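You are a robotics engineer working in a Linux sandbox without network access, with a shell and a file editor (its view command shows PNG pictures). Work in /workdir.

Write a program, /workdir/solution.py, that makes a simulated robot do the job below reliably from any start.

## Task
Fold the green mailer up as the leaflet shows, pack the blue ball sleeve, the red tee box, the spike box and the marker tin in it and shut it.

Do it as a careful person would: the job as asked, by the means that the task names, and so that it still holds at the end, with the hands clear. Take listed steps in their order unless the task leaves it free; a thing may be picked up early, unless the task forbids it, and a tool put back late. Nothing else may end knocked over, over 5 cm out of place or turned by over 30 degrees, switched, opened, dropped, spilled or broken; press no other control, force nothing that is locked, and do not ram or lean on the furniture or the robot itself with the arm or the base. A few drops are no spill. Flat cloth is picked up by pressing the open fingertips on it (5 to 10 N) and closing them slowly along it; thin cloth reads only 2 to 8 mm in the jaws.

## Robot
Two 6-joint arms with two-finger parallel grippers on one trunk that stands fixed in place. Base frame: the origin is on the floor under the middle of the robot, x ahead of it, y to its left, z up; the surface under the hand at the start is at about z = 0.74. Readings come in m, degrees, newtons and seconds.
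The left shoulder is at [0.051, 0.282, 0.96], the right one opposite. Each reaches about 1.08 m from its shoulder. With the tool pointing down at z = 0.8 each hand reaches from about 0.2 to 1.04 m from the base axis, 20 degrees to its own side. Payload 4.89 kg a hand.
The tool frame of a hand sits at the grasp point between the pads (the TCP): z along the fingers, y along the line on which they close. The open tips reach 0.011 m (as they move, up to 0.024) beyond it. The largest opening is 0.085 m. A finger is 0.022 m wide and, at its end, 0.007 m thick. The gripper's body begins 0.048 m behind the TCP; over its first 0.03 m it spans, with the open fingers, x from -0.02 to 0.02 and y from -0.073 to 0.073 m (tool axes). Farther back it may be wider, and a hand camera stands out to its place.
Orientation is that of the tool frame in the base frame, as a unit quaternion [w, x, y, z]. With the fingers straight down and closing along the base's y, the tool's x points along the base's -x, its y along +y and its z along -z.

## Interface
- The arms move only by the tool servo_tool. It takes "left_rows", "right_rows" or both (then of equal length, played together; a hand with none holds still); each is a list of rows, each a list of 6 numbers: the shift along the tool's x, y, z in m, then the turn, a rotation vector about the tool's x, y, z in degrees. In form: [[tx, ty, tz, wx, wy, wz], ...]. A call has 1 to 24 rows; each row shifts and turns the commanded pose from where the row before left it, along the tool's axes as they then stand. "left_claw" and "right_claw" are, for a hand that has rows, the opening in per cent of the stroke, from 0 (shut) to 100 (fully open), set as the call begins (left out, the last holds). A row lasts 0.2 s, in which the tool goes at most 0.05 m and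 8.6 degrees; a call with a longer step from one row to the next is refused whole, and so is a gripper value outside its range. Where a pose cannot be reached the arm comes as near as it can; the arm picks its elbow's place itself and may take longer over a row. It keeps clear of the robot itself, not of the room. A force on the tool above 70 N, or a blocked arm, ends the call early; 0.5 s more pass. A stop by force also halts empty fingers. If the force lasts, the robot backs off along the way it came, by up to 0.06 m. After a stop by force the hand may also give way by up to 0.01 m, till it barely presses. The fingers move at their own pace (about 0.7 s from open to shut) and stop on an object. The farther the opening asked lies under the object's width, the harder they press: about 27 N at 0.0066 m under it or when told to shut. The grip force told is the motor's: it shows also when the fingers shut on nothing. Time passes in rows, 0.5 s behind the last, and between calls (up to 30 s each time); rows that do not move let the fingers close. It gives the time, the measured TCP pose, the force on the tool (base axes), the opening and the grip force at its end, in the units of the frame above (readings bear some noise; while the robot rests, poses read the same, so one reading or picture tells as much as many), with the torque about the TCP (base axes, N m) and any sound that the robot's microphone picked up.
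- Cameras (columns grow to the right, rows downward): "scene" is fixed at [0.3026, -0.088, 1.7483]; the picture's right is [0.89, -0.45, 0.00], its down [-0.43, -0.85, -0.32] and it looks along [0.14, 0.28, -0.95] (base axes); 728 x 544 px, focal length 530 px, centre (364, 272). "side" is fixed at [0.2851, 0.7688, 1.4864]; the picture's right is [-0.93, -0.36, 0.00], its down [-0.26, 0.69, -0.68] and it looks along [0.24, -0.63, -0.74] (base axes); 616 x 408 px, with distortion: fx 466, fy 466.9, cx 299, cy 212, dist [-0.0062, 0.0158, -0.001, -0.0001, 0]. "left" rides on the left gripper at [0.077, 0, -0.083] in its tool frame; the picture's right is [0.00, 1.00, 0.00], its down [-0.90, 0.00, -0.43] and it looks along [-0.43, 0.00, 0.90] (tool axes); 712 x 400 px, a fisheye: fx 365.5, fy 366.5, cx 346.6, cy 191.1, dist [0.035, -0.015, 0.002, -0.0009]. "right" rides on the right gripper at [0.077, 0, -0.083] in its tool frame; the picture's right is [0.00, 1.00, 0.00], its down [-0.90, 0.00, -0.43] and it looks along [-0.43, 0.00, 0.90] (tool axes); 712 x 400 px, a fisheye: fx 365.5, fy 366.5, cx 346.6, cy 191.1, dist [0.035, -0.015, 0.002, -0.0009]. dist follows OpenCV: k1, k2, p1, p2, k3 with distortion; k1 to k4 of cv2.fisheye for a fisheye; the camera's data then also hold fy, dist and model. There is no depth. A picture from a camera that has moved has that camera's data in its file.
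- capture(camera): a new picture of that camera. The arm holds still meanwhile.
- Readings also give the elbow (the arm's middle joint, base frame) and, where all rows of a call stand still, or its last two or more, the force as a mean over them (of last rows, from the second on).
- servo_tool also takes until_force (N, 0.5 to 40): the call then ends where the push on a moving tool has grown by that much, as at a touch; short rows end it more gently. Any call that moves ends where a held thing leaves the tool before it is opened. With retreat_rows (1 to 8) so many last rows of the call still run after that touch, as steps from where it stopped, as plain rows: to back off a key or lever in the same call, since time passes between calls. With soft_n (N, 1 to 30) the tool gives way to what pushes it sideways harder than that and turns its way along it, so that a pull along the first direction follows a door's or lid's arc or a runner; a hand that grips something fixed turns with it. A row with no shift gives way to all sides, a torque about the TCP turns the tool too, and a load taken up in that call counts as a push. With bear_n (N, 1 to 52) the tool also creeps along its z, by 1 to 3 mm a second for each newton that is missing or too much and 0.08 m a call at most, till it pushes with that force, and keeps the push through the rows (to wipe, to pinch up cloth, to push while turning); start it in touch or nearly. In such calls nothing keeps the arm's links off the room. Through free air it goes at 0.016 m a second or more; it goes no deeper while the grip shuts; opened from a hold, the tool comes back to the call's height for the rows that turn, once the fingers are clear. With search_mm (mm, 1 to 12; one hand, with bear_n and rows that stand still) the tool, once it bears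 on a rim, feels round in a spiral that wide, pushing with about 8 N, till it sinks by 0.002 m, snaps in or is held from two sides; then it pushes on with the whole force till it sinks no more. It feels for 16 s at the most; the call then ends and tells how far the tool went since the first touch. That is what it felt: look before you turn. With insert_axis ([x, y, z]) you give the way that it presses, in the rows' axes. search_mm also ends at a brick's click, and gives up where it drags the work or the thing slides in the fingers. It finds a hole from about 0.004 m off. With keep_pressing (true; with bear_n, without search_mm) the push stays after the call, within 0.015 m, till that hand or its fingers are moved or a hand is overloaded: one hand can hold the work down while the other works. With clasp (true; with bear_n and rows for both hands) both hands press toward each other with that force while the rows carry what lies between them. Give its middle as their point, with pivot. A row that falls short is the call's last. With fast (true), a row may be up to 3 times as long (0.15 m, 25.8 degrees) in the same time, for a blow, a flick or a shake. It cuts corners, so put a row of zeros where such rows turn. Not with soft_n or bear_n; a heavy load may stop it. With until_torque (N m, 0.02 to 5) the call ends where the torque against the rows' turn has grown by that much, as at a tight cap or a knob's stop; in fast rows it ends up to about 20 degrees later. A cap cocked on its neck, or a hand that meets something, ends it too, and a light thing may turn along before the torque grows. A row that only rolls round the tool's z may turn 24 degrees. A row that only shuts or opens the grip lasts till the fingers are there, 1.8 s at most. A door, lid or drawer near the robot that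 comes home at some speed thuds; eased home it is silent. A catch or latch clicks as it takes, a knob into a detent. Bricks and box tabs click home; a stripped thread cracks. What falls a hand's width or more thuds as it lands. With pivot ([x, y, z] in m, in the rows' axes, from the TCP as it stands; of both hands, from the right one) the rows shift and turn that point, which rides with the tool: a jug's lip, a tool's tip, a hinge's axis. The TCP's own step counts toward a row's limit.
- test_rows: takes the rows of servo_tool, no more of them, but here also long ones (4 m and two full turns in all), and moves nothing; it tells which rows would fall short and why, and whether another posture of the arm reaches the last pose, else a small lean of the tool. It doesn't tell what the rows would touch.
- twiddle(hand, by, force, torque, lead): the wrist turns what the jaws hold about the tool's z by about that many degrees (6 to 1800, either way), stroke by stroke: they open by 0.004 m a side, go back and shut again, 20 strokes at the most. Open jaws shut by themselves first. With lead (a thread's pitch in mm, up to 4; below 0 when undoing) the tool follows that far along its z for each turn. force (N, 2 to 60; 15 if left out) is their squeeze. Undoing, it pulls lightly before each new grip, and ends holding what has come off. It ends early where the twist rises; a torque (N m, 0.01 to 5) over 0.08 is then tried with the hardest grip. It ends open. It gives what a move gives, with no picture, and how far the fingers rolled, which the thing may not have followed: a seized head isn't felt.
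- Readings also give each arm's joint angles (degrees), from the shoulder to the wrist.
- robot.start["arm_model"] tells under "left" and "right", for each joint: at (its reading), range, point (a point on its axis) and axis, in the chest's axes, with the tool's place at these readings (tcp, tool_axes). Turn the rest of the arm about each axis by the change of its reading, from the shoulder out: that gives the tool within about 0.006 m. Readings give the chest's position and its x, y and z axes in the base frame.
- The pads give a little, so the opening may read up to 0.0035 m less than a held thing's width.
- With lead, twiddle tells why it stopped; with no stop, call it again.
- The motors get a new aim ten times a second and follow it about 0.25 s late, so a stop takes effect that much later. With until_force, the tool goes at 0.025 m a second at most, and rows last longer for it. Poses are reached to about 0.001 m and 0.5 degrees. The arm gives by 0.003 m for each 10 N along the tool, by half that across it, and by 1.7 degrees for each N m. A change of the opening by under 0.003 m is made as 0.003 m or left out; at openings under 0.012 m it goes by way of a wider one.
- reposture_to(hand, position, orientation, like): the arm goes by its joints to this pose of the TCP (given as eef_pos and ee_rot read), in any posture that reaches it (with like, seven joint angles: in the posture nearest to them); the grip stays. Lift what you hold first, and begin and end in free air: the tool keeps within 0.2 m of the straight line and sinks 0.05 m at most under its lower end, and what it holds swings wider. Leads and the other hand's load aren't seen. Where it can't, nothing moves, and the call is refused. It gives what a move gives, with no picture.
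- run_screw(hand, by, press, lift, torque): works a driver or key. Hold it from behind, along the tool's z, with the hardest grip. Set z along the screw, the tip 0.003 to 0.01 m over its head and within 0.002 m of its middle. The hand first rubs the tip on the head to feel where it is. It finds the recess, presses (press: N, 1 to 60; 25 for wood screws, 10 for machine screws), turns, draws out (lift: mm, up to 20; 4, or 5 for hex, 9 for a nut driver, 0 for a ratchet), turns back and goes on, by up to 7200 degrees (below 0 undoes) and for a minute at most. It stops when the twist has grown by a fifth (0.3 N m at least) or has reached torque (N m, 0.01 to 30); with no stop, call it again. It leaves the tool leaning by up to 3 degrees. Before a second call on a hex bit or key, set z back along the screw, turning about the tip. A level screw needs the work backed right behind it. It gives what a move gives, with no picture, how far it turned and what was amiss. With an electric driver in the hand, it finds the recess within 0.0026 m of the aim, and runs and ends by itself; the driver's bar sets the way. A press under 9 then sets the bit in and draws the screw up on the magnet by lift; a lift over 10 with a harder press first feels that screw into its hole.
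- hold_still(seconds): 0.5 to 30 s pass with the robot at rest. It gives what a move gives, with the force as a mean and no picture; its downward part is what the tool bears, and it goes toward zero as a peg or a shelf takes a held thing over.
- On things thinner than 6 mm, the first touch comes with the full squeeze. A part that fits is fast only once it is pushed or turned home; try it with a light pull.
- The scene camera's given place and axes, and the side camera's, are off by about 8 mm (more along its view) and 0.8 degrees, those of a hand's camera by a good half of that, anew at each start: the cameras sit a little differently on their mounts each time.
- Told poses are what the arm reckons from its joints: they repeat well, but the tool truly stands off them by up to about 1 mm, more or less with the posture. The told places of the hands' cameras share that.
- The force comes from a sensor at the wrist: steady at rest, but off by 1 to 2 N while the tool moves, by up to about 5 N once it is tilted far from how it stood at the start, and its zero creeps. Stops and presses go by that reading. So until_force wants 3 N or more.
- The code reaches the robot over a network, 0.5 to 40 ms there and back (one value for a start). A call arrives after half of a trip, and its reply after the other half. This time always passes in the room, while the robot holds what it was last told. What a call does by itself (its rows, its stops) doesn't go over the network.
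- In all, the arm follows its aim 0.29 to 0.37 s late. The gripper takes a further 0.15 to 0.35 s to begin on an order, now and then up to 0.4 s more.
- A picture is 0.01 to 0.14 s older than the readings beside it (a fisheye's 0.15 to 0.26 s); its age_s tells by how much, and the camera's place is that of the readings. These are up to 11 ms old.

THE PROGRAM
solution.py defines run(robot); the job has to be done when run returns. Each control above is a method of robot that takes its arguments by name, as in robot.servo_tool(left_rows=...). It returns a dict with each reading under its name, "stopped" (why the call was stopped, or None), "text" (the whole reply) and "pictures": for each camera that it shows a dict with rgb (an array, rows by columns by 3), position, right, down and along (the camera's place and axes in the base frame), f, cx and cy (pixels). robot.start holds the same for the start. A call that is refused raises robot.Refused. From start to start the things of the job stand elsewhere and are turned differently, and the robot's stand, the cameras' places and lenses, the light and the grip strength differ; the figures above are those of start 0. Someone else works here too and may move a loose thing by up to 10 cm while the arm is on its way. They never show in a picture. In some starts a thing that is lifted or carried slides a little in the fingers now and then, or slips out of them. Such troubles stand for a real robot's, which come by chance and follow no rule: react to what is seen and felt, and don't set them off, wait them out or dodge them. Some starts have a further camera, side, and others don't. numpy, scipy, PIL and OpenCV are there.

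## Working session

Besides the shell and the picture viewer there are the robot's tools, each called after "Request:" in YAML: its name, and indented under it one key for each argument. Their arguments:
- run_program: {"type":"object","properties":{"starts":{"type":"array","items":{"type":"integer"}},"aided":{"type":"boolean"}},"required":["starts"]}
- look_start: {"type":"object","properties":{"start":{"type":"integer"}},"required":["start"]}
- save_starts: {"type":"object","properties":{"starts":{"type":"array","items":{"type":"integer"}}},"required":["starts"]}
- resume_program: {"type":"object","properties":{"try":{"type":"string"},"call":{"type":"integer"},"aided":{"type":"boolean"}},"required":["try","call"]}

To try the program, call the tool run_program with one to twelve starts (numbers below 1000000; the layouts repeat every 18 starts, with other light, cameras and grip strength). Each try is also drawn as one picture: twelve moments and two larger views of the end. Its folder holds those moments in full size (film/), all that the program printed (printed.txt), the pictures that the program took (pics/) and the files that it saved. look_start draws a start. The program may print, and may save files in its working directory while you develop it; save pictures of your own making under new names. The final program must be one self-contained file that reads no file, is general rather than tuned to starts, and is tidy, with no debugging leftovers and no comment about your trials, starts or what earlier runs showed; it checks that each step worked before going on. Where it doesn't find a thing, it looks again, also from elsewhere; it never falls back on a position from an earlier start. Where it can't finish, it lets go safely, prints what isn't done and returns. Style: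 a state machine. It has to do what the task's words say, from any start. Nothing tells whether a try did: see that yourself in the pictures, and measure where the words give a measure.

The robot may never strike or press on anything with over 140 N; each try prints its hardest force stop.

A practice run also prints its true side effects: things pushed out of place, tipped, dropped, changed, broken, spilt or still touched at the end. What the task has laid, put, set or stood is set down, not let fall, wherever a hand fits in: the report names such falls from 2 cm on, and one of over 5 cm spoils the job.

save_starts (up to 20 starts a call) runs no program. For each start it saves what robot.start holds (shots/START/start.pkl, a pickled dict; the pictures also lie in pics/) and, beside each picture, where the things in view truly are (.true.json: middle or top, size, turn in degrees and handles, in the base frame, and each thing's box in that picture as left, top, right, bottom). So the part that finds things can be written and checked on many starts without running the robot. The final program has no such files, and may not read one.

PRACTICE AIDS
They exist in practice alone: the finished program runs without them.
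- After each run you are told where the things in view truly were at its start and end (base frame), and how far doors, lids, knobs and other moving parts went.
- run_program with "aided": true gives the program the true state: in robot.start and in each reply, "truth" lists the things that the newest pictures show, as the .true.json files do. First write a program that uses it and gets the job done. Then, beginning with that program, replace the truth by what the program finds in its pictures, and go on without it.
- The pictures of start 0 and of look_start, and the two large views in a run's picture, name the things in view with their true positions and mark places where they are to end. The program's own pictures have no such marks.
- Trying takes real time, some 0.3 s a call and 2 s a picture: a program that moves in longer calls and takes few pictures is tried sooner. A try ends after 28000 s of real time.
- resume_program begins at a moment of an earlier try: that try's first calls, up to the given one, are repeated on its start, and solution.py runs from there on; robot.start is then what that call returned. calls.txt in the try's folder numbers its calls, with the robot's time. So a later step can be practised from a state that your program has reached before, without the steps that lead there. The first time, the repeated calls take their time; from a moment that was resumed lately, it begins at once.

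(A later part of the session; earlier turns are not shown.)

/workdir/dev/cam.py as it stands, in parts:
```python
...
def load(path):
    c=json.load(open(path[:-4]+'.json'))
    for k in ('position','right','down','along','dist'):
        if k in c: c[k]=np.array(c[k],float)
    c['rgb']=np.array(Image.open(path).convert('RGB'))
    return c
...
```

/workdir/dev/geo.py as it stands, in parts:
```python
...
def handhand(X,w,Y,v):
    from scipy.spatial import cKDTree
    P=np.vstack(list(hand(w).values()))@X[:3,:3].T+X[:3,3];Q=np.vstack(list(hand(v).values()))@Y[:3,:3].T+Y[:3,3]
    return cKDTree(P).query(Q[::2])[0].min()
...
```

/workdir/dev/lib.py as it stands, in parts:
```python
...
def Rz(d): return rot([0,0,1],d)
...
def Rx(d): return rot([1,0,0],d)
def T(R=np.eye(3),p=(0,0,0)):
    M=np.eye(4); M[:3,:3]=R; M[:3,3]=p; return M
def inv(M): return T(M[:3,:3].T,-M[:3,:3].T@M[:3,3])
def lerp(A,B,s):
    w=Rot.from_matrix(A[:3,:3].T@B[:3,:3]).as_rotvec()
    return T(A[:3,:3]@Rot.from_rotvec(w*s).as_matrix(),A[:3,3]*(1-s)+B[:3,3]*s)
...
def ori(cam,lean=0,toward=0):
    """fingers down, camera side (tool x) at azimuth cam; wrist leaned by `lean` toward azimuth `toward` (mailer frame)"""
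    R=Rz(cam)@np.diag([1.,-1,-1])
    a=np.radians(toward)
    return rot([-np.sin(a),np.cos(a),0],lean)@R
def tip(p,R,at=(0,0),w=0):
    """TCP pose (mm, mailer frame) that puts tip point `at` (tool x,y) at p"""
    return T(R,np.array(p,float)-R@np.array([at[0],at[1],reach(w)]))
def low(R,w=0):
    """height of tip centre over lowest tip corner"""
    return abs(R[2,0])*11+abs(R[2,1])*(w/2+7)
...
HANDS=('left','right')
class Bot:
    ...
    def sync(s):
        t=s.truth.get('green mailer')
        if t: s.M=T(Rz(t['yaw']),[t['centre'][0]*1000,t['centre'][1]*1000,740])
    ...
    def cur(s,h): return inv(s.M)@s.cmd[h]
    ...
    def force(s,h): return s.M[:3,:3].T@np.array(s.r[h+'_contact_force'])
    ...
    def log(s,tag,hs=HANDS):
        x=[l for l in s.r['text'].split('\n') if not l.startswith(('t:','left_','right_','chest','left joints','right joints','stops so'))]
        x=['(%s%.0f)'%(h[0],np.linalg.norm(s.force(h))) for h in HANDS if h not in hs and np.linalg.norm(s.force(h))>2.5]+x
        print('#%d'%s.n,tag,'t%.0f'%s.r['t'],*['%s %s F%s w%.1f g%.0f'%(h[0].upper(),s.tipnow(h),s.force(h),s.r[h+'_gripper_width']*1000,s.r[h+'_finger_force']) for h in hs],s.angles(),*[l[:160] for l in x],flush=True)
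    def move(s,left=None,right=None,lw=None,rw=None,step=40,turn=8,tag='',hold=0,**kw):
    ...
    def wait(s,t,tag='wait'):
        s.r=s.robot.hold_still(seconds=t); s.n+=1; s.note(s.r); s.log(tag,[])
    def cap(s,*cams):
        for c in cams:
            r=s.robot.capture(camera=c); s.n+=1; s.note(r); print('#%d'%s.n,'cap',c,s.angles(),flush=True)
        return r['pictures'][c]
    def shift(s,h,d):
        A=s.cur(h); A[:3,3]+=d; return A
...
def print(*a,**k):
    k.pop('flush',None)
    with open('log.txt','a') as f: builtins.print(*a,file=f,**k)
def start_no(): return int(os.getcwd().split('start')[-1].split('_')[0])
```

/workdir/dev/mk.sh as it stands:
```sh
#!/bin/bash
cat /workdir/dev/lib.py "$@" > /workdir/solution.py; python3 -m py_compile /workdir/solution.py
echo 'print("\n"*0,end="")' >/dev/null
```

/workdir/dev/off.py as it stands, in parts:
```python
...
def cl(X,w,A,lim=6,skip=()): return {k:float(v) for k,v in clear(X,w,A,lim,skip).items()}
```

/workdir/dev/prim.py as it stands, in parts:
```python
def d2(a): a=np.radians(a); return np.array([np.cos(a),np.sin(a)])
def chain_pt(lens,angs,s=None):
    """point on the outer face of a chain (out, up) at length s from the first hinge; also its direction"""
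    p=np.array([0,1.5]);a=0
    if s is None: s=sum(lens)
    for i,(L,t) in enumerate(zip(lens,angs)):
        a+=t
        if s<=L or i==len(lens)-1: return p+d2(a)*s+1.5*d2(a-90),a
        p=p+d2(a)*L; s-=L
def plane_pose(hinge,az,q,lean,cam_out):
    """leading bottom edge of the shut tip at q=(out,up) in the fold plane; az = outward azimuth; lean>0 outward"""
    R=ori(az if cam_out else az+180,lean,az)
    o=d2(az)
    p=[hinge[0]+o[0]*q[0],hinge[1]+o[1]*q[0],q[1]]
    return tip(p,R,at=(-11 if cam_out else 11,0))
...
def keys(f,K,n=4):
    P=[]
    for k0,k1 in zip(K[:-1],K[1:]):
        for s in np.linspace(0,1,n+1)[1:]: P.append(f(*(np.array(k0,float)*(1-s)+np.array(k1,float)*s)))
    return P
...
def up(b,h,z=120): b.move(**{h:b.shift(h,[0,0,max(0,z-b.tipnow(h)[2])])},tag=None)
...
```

View /workdir/start0/pics/000_scene.png

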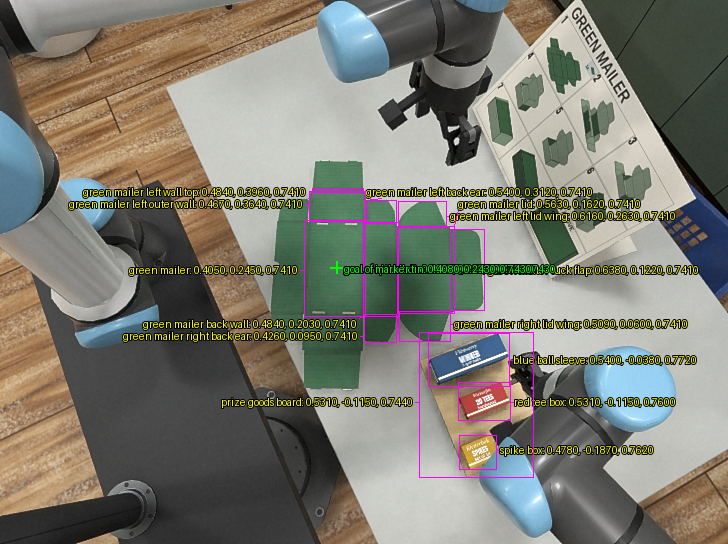

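View /workdir/v/top.png

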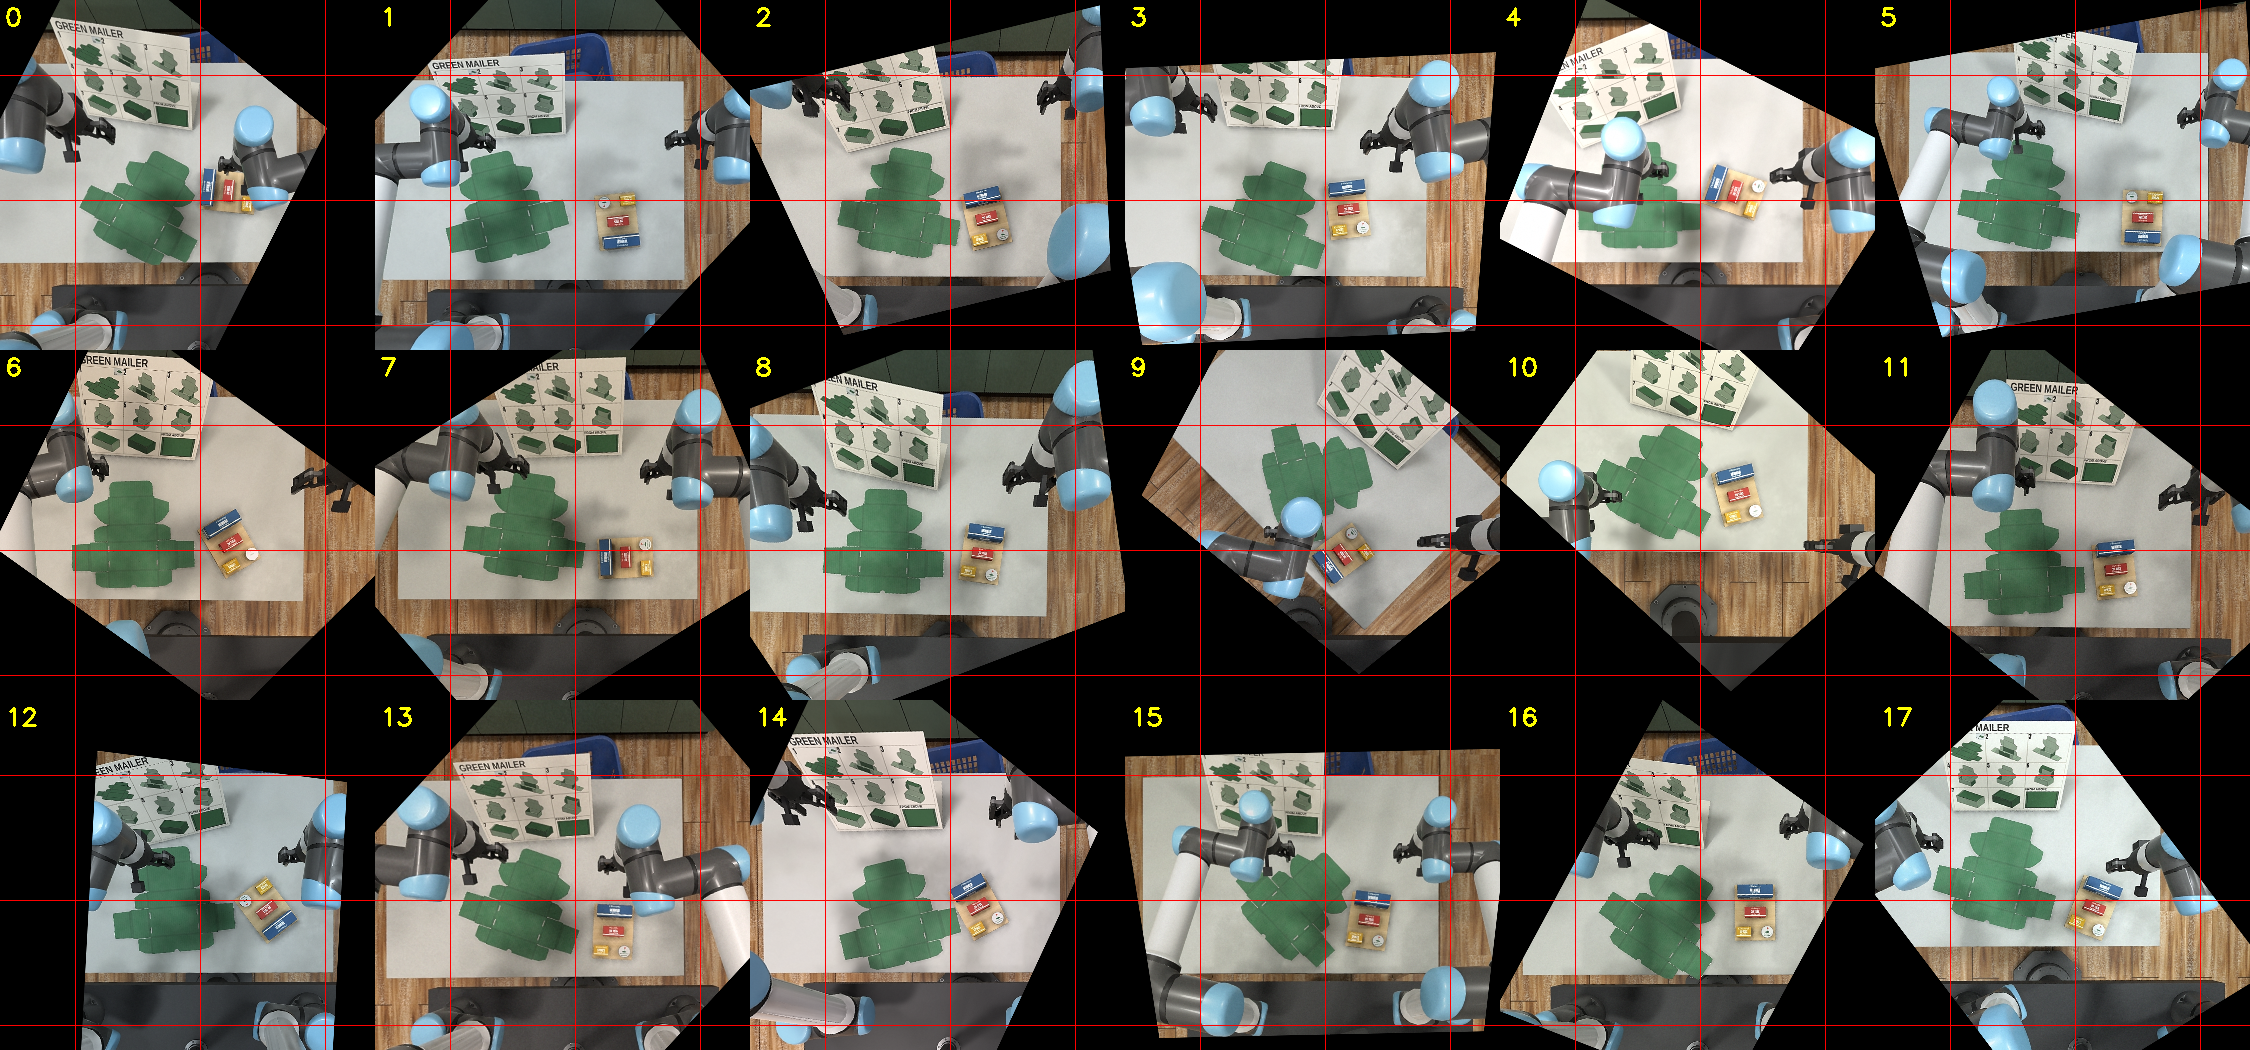

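View /workdir/v/leaf.png

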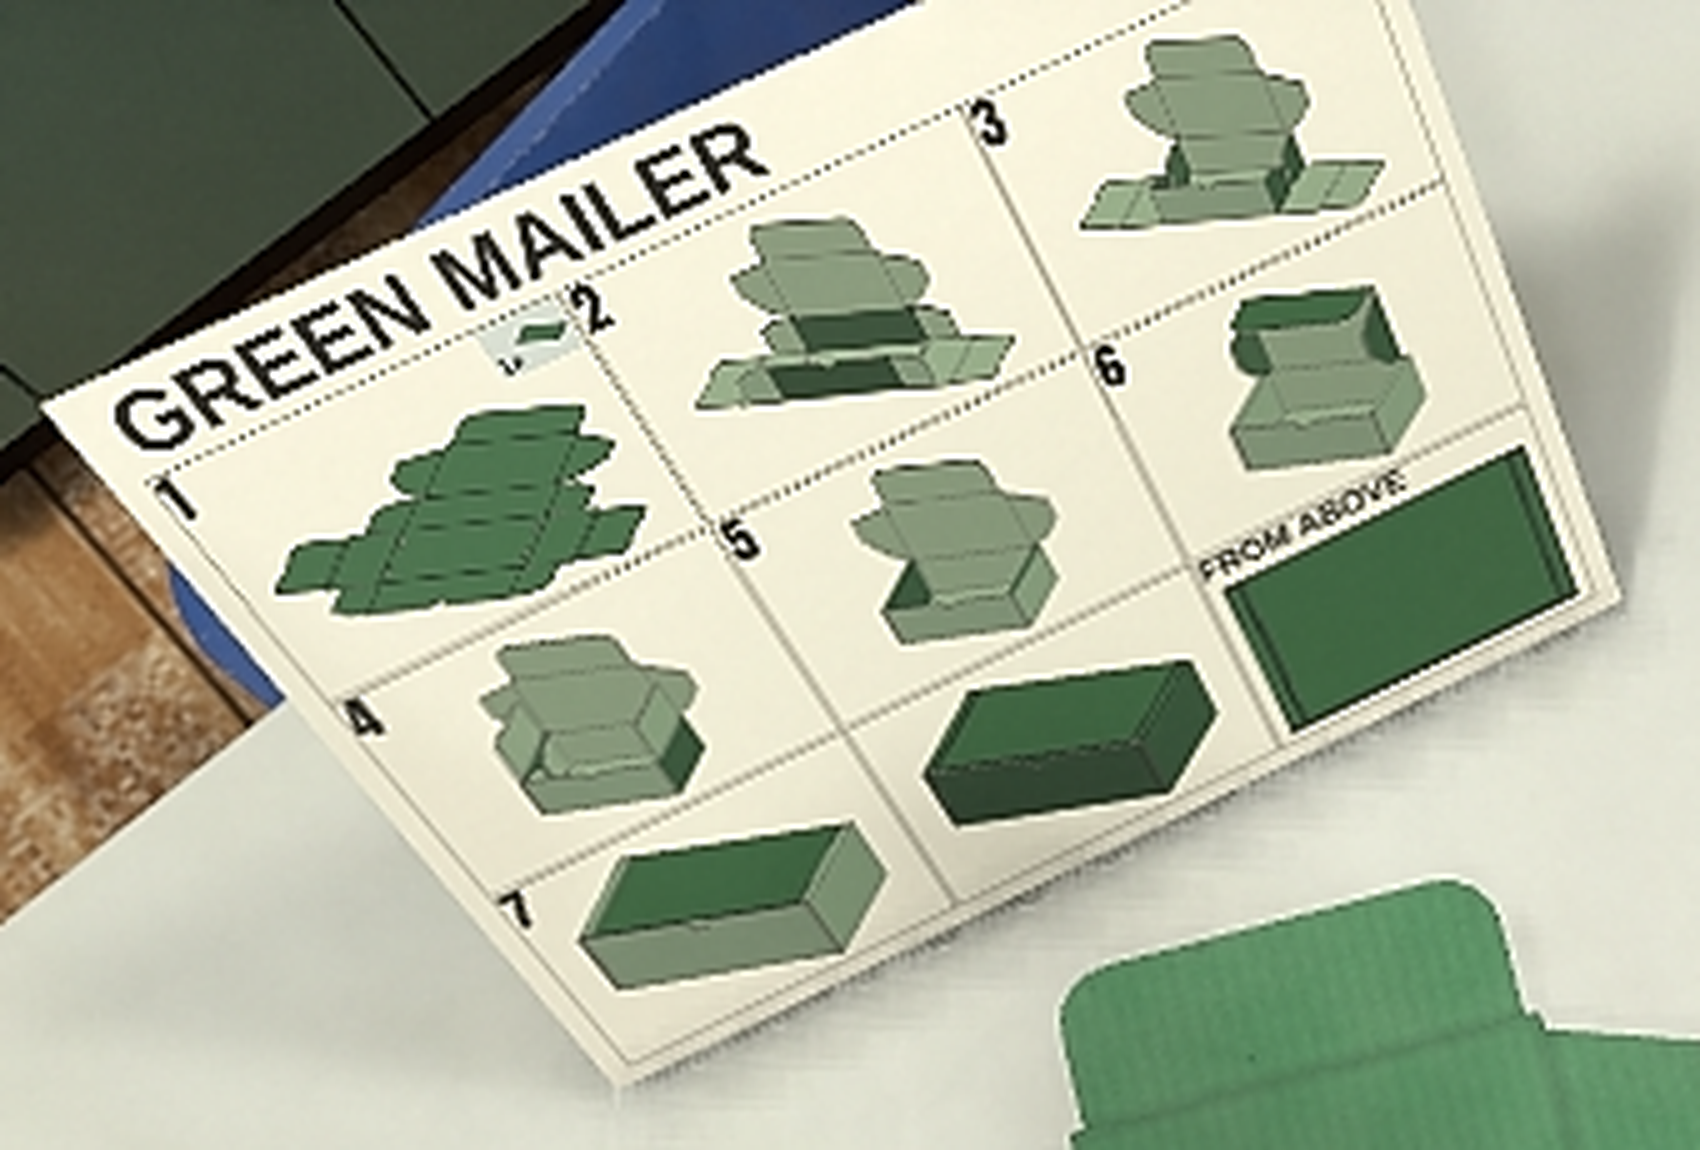

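```bash
cd /workdir/dev; cat off.py; python3 - <<'E'
import pickle,numpy as np
np.set_printoptions(precision=3,suppress=True)
s=pickle.load(open('/workdir/shots/4/start.pkl','rb'))
for h in ('left','right'):
    m=s['arm_model'][h]
    for i in range(7): print(h,i,m['at'][i],m['range'][i],m['point'][i],m['axis'][i])
    print(m['tcp'],m['tool_axes'])
print(s.keys())
for k in range(18):
    s=pickle.load(open('/workdir/shots/%d/start.pkl'%k,'rb')); print(k,s['chest position'] if 'chest position' in s else None,s['left_eef_pos'],s['right_eef_pos'],s['arm_model']['left']['point'][0],s['pictures']['scene']['position'],s['pictures']['side']['position'])
E
grep -h "meet the other" -r /workdir/runs/046_start15/log.txt | cut -c1-500 | head -3
```

```text
exec(open('/workdir/dev/geo.py').read().split("if __name__")[0].replace("exec(open('/workdir/dev/lib.py').read())","exec(open('/workdir/dev/lib.py').read().split('import builtins')[0])")); exec(open('/workdir/dev/prim.py').read()); exec(open('/workdir/dev/side.py').read())
from PIL import Image
def cl(X,w,A,lim=6,skip=()): return {k:float(v) for k,v in clear(X,w,A,lim,skip).items()}
left 0 10.23 [-170.0, 170.0] [0.06, 0.42, 0.0] [0.0, 0.0, -1.0]
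left 1 2.57 [-95.0, 112.0] [0.0355, 0.2842, 0.0] [0.1776, 0.9841, 0.0]
left 2 0.0 [0.0, 0.0] [0.0355, 0.2842, 0.0] [0.0, 0.0, 0.0]
left 3 103.79 [2.0, 164.0] [0.0775, 0.4097, 0.4246] [0.1776, 0.9841, 0.0]
left 4 106.34 [-66.0, 273.0] [0.4477, 0.3429, 0.3142] [-0.1776, -0.9841, 0.0]
left 5 90.0 [-170.0, 170.0] [0.4251, 0.2179, 0.3142] [0.9841, -0.1776, -0.0004]
left 6 10.22 [-175.0, 175.0] [0.5235, 0.2002, 0.2141] [0.0004, 0.0, 1.0]
[0.5235, 0.2002, 0.0721] [[-1.0, 0.0001, 0.0004], [0.0001, 1.0, 0.0], [-0.0004, 0.0, -1.0]]
right 0 7.65 [-170.0, 170.0] [0.06, -0.42, 0.0] [0.0, 0.0, 1.0]
right 1 0.88 [-95.0, 112.0] [0.0416, -0.2832, 0.0] [-0.1332, 0.9911, 0.0]
right 2 0.0 [0.0, 0.0] [0.0416, -0.2832, 0.0] [0.0, 0.0, 0.0]
right 3 108.48 [2.0, 164.0] [0.0655, -0.4122, 0.4249] [-0.1332, 0.9911, 0.0]
right 4 109.37 [-66.0, 273.0] [0.4321, -0.3629, 0.295] [0.1332, -0.9911, 0.0]
right 5 90.0 [-170.0, 170.0] [0.4151, -0.2371, 0.295] [-0.9911, -0.1332, -0.0003]
right 6 7.69 [-175.0, 175.0] [0.5143, -0.2237, 0.195] [0.0003, 0.0001, -1.0]
[0.5143, -0.2237, 0.053] [[-1.0, 0.0006, -0.0003], [0.0006, 1.0, 0.0001], [0.0003, 0.0001, -1.0]]
dict_keys(['stopped', 'text', 't', 'left_eef_pos', 'left_ee_rot', 'left_contact_force', 'left_ft_torque', 'left_gripper_width', 'left_finger_force', 'left_joint angles', 'left_elbow', 'right_eef_pos', 'right_ee_rot', 'right_contact_force', 'right_ft_torque', 'right_gripper_width', 'right_finger_force', 'right_joint angles', 'right_elbow', 'chest position', 'chest axes', 'pictures', 'arm_model'])
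0 [0.0001, 0.0001, 0.96] [0.5948, 0.252, 1.0747] [0.5393, -0.1528, 0.9794] [0.06, 0.42, 0.0] [ 0.303 -0.088  1.748] [0.285 0.769 1.486]
1 [-0.0, 0.0, 0.9598] [0.6405, 0.3176, 1.0023] [0.6476, -0.3151, 1.0103] [0.06, 0.42, 0.0] [0.377 0.054 1.831] [ 0.336 -0.496  1.605]
2 [0.0001, 0.0001, 0.9599] [0.6926, 0.3324, 0.9988] [0.6889, -0.3467, 0.9934] [0.06, 0.42, 0.0] [ 0.149 -0.093  1.768] [0.974 0.087 1.662]
3 [-0.0001, 0.0001, 0.9599] [0.6721, 0.3704, 1.0158] [0.5783, -0.1652, 1.0367] [0.06, 0.42, 0.0] [0.276 0.08  1.774] [0.043 0.789 1.327]
4 [-0.0, -0.0001, 0.9602] [0.5235, 0.2003, 1.0321] [0.5142, -0.2235, 1.013] [0.06, 0.42, 0.0] [0.351 0.109 1.797] [-0.025  0.641  1.386]
5 [-0.0, -0.0, 0.96] [0.6666, 0.1471, 0.977] [0.6921, -0.4179, 1.0075] [0.06, 0.42, 0.0] [ 0.2   -0.082  2.144] [0.458 0.835 1.357]
6 [-0.0001, 0.0, 0.96] [0.6602, 0.418, 0.9945] [0.6007, -0.2047, 1.0621] [0.06, 0.42, 0.0] [0.304 0.259 1.776] [ 1.132 -0.246  1.459]
7 [-0.0001, -0.0001, 0.96] [0.6766, 0.168, 1.005] [0.6542, -0.2877, 1.0239] [0.06, 0.42, 0.0] [ 0.331 -0.116  1.775] [0.238 1.097 1.577]
8 [-0.0001, 0.0001, 0.96] [0.5269, 0.3489, 1.0417] [0.5787, -0.2018, 1.0816] [0.06, 0.42, 0.0] [ 0.223 -0.005  1.735] [0.189 1.187 1.503]
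9 [0.0001, 0.0003, 0.9599] [0.537, 0.1614, 0.9884] [0.5067, -0.24, 1.0601] [0.06, 0.42, 0.0] [0.447 0.231 1.716] [0.884 0.696 1.439]
10 [-0.0001, -0.0, 0.9601] [0.6736, 0.3256, 1.0122] [0.5469, -0.3001, 1.0738] [0.06, 0.42, 0.0] [0.577 0.137 1.779] [0.729 0.805 1.392]
11 [-0.0001, -0.0001, 0.9599] [0.5822, 0.2629, 1.0518] [0.5503, -0.2214, 1.0309] [0.06, 0.42, 0.0] [0.199 0.193 1.78 ] [0.1   0.795 1.408]
12 [0.0002, 0.0002, 0.96] [0.5547, 0.079, 1.0242] [0.5607, -0.3499, 1.0365] [0.06, 0.42, 0.0] [ 0.362 -0.192  1.758] [ 0.234 -0.95   2.216]
13 [0.0, -0.0002, 0.96] [0.5683, 0.2162, 1.0744] [0.5345, -0.1688, 1.0696] [0.06, 0.42, 0.0] [ 0.328 -0.09   1.824] [ 0.188 -0.61   1.458]
14 [-0.0001, -0.0, 0.96] [0.6931, 0.3453, 1.0056] [0.6289, -0.2357, 1.0572] [0.06, 0.42, 0.0] [ 0.254 -0.174  1.74 ] [1.234 0.018 1.863]
15 [-0.0001, -0.0001, 0.9601] [0.5306, 0.1804, 1.0526] [0.5502, -0.2768, 0.9912] [0.06, 0.42, 0.0] [0.059 0.017 2.155] [0.088 0.723 1.488]
16 [-0.0, 0.0, 0.96] [0.6182, 0.1367, 0.9941] [0.6184, -0.3442, 1.0711] [0.06, 0.42, 0.0] [ 0.319 -0.19   1.784] [0.448 0.825 1.343]
17 [-0.0001, 0.0, 0.96] [0.6029, 0.526, 1.0347] [0.5536, -0.0893, 0.9789] [0.06, 0.42, 0.0] [0.373 0.279 1.818] [ 0.119 -0.231  1.633]
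#25 lift t42 R [ 27.8 -89.2  52.5] F[ 0.2 -0.8  0.2] w0.0 g23 | -2 18 1 y2 t0 right hand out of reach, approached as far as the arm can: row 10 (row 10: the arm would meet the other arm; short by 0.005 m and 0.0 degrees)
#33 lift t52 R [ 27.8 -89.5  51.2] F[-0.  -0.1  0.3] w0.0 g22 | -1 21 1 y2 t0 right hand out of reach, approached as far as the arm can: row 10 (row 10: the arm would meet the other arm; short by 0.007 m and 0.0 degrees)
#41 lift t61 R [ 27.7 -89.2  50.9] F[ 0.3 -0.4  0.2] w0.0 g23 | -1 21 1 y2 t0 (l3) right hand out of reach, approached as far as the arm can: row 10 (row 10: the arm would meet the other arm; short by 0.007 m and 0.0 degrees)
```

```bash
cd /workdir/dev; cat > e24.py <<'E'
SM=np.diag([-1.,1,1,1]); SY=np.diag([1.,-1,1,1])
def mir(s,X): return X if s>0 else SM@X@SY
HN={1:'right',-1:'left'}
def go(b,s,P,w=None,**k):
    h=HN[s]; P=[P] if isinstance(P,np.ndarray) else P
    for i in range(4):
        st=b.move(**{h:[mir(s,X) for X in P],h[0]+'w':w},**k)
        if not st or 'held thing' not in st: return st
        P=P[-1:]
def hold(b,s,p,R,w,N):
    h=HN[s]; z=3+low(R,w)
    go(b,s,[tip([p[0],p[1],60],R,w=w),tip([p[0],p[1],z+4],R,w=w)],w,step=49,tag=None)
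    f0=b.force(h)[2]; d=N/4.
    for k in range(3):
        go(b,s,tip([p[0],p[1],z-d],R,w=w),step=4,hold=1,tag='press')
        n=b.force(h)[2]-f0
        if n>N-2.5: break
        d+=(N-n)/3.2
def FPose(B,th,s=58,u=15,dr=0):
    q=np.array([0,1.5])+(113+dr)*d2(B)+s*d2(th)
    return T(ori(0,90-th,-90),[u,56.5-q[0],q[1]])
def crease(b,s,N,top,M2):
    h=HN[s]; u=15; L=178
    P=lambda q,l=-3:plane_pose((u,56.5),-90,np.array(q,float),l,True)
    RH=ori(165,30,125)
    b.move(**{h:mir(s,P([L+9,60])),HN[-s]:mir(-s,mir(-1,tip([0,92,80],RH))),'lw':0,'rw':0},step=49,tag='go')
    hold(b,-s,[0,92],(mir(-1,T(RH)))[:3,:3],0,17)
    go(b,s,[P([L+9,4]),P([L+7,-0.4])],step=49,tag=None)
    r=L-1.5; f0=b.force(h)
    go(b,s,P([r,-0.4]),step=5,tag='edge')
    for j in range(4):
        n=-(b.force(h)-f0)[1]
        if n>N-2: break
        r-=min(3,(N-n)/3.5); go(b,s,P([r,-0.4]),tag='edge+')
    n=-(b.force(h)-f0)[1]; e=r+n/3.5-L
    f=lambda a:P(np.array([e,1.5])+(L-n/3.5-1.0*min(a/15,1))*d2(a)+1.9*d2(a-90))
    go(b,s,keys(f,[(0,),(12,)],4),tag='l12'); go(b,s,keys(f,[(12,),(30,)],4),tag='l30'); go(b,s,keys(f,[(30,),(52,)],4),tag='l52')
    q=np.array([0,1.5])+(L+10)*d2(46)
    go(b,s,[P(q),P([L+15,q[1]])],tag='free'); b.cap('scene')
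    w=64
    def OP(a,lean,under):
        R=ori(0,lean,-90); q=np.array([0,1.5])+L*d2(a)+1.5*d2(a-90)
        X=tip([u,56.5-q[0],q[1]],R,at=(0,w/2),w=w); return X@T(p=[0,0,under])
    A=OP(8,10,12); pre=A.copy(); pre[1,3]-=12; hi=pre.copy(); hi[2,3]+=90
    go(b,s,[hi,pre],w,step=49,tag='by'); 
    go(b,s,keys(OP,[(8,10,12),(25,20,20),(top-4,90-top,27)],5),tag='raise')
    go(b,s,FPose(top,top),0,hold=4,tag='pinch'); b.wait(2)
    go(b,s,keys(FPose,[(top,top),(34,90)],6),tag='down1')
    X=b.shift(HN[-s],[-s*20,20,40]); b.move(**{HN[-s]:[X,mir(-s,tip([170,130,230],ori(0,15,0)))]},step=49,tag='holder off')
    go(b,s,keys(FPose,[(34,90),(0,90)],5),tag='flat'); b.cap('scene')
    if M2 is not None:
        X=b.cur(h); b.move(**{HN[-s]:inv(b.M)@T(ori(180),[450,-s*-330,1100])},step=49,tag=None)
        b.move(**{h:inv(b.M)@M2@X},step=25,turn=5,tag='slide'); b.M=M2; b.log('slid',[])
    go(b,s,keys(FPose,[(0,90),(0,70)],3),tag='ease')
    b.move(**{h[0]+'w':50},hold=3,tag='open'); up(b,h,130); b.last={}; b.cap('scene'); b.sync()
def front(b):
    H=(40,-56.5); RH=ori(170,35,160)
    b.move(right=plane_pose(H,-90,[74,110],0,True),left=tip([-10,15,120],RH),lw=0,rw=0,step=49,tag='go')
    hold(b,-1,[10,15],mir(-1,T(RH))[:3,:3],0,17)
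    def FP(a,s,lean): return plane_pose(H,-90,chain_pt([65],[a],s)[0],lean,True)
    def FE(a,drop): return plane_pose(H,-90,chain_pt([65],[a],65)[0]-[0,drop],0,True)
    b.move(right=[plane_pose(H,-90,[70,14],0,True)]+keys(FE,[(25,16),(90,14)],5)+keys(FP,[(90,51,0),(157,53,0)],7),hold=0,tag='F'); b.wait(9)
    b.move(right=keys(FP,[(157,53,0),(80,56,5)],6),tag='back')
    b.move(right=b.shift('right',[0,-10,80]),left=b.shift('left',[-30,0,110]),step=49); b.last={}; b.cap('scene','side'); b.sync()
def sample(b):
    rng=np.random.default_rng(1); out=[]
    b.M=T(Rz(-90),[500,150,740])
    for k in range(220):
        c=np.array([rng.uniform(-60,120),rng.uniform(-80,80),rng.uniform(20,150)]); az=rng.uniform(-80,80)
        d=np.append(d2(az),rng.uniform(-.6,.6))
        A={'right':tip(c+d*170,ori(rng.uniform(-120,20),rng.uniform(0,25),rng.uniform(-180,180))),'left':tip(c-d*170,ori(rng.uniform(160,300),rng.uniform(0,25),rng.uniform(-180,180)))}
        a={};PP={}
        for h in HANDS:
            Z=A[h].copy(); Z[:3,3]=A[h][:3,3]*0.05+0.95*c+[0,0,24]
            P=[b.cmd[h]]+[b.M@lerp(A[h],Z,i/23) for i in range(24)]; PP[h]=P
            a[h+'_rows']=[[float(x) for x in list(D[:3,3]/1000)+list(Rot.from_matrix(D[:3,:3]).as_rotvec(degrees=True))] for D in (inv(p)@q for p,q in zip(P[:-1],P[1:]))]
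        try: r=b.robot.test_rows(**a); out.append((PP,r['text']))
        except Exception as e: out.append((PP,'REF '+str(e)))
    pickle.dump(out,open('armarm.pkl','wb'))
def run(robot):
    b=Bot(robot); b.strict=True; st=start_no()
    if st==1: return sample(b)
    s,N,top,M2={4:(1,7,70,None),22:(1,9,62,None),9:(-1,7,70,(700,130,-100)),15:(-1,8,70,(450,230,-105)),16:(-1,8,66,(430,220,-105)),10:(1,8,70,(600,200,-100)),3:(1,6,70,(440,220,-105))}[st]
    crease(b,s,N,top,M2 and T(Rz(M2[2]),[M2[0],M2[1],740])); front(b)
E
cat > t5.py <<'E'
exec(open('off.py').read()); exec(open('e24.py').read())
RH=ori(165,30,125); Hh=tip([0,92,3+low(RH)],RH)
print('OP y sign',ori(0)[:,1])
for top in (52,62,70,76): print(top,cl(Hh,0,{'B':0},8), 'holder vs raised base:',end=' '); 
# express holder in base frame for base raised by a
def inbase(a):
    R=Rx(-a); p=np.array([0,56.5,1.5]); return inv(T(R,p-R@p))
for a in (52,62,70,76):
    print(a,cl(inbase(a)@Hh,0,{'B':a},10),cl(inbase(a)@FPose(a,a),3,{'B':a},10),handhand(Hh,0,FPose(a,a),3))
print(handhand(Hh,0,FPose(34,90),3))
RH=ori(170,35,160); Hh=tip([-10,15,3+low(RH)],RH)
for F in (90,157): print(cl(Hh,0,{'B':38,'F':F},12), handhand(Hh,0,plane_pose((40,-56.5),-90,chain_pt([65],[F],53)[0],0,True),0), cl(plane_pose((40,-56.5),-90,chain_pt([65],[F],53)[0],0,True),0,{'B':38,'F':F},12))
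E
python3 t5.py
```

```text
OP y sign [ 0. -1.  0.]
52 {'pad+:B': -0.0, 'pad+:table': 3.0, 'pad-:B': 2.2, 'pad-:table': 5.2} holder vs raised base: 62 {'pad+:B': -0.0, 'pad+:table': 3.0, 'pad-:B': 2.2, 'pad-:table': 5.2} holder vs raised base: 70 {'pad+:B': -0.0, 'pad+:table': 3.0, 'pad-:B': 2.2, 'pad-:table': 5.2} holder vs raised base: 76 {'pad+:B': -0.0, 'pad+:table': 3.0, 'pad-:B': 2.2, 'pad-:table': 5.2} holder vs raised base: 52 {'pad+:B': -0.0, 'pad-:B': 2.2} {'pad+:F': 0.0, 'pad+:table': -7.0, 'pad-:F': -0.0, 'pad-:table': 3.0, 'link:F': 3.3, 'link:table': -61.3, 'body:table': -43.4, 'cam:table': -19.5} 104.49144381381235
62 {'pad+:B': -0.0, 'pad-:B': 2.2} {'pad+:F': 0.0, 'pad+:table': -7.0, 'pad-:F': -0.0, 'pad-:table': 3.0, 'link:F': 3.3, 'link:table': -61.3, 'body:table': -43.4, 'cam:table': -19.5} 87.00614674430493
70 {'pad+:B': -0.0, 'pad-:B': 2.2} {'pad+:F': 0.0, 'pad+:table': -7.0, 'pad-:F': -0.0, 'pad-:table': 3.0, 'link:F': 3.3, 'link:table': -61.3, 'body:table': -43.4, 'cam:table': -19.5} 74.03638468314058
76 {'pad+:B': -0.0, 'pad-:B': 2.2} {'pad+:F': 0.0, 'pad+:table': -7.0, 'pad-:F': -0.0, 'pad-:table': 3.0, 'link:F': 3.3, 'link:table': -61.3, 'body:table': -43.4, 'cam:table': -19.5} 65.21006600710248
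88.69932137956295
{'pad+:base': 0.0, 'pad+:table': 3.0, 'pad-:base': 0.7, 'pad-:table': 3.7} 60.26621054849425 {'pad+:F': 0.0, 'pad-:F': 0.0}
{'pad+:base': 0.0, 'pad+:F': 11.8, 'pad+:table': 3.0, 'pad-:base': 0.7, 'pad-:F': 5.2, 'pad-:table': 3.7, 'link:F': 6.4} 24.54773406196186 {'pad+:F': 0.0, 'pad-:F': 0.0}
```

```bash
cd /workdir/dev; ./mk.sh model.py prim.py side.py e24.py
```

```text
(no output)
```

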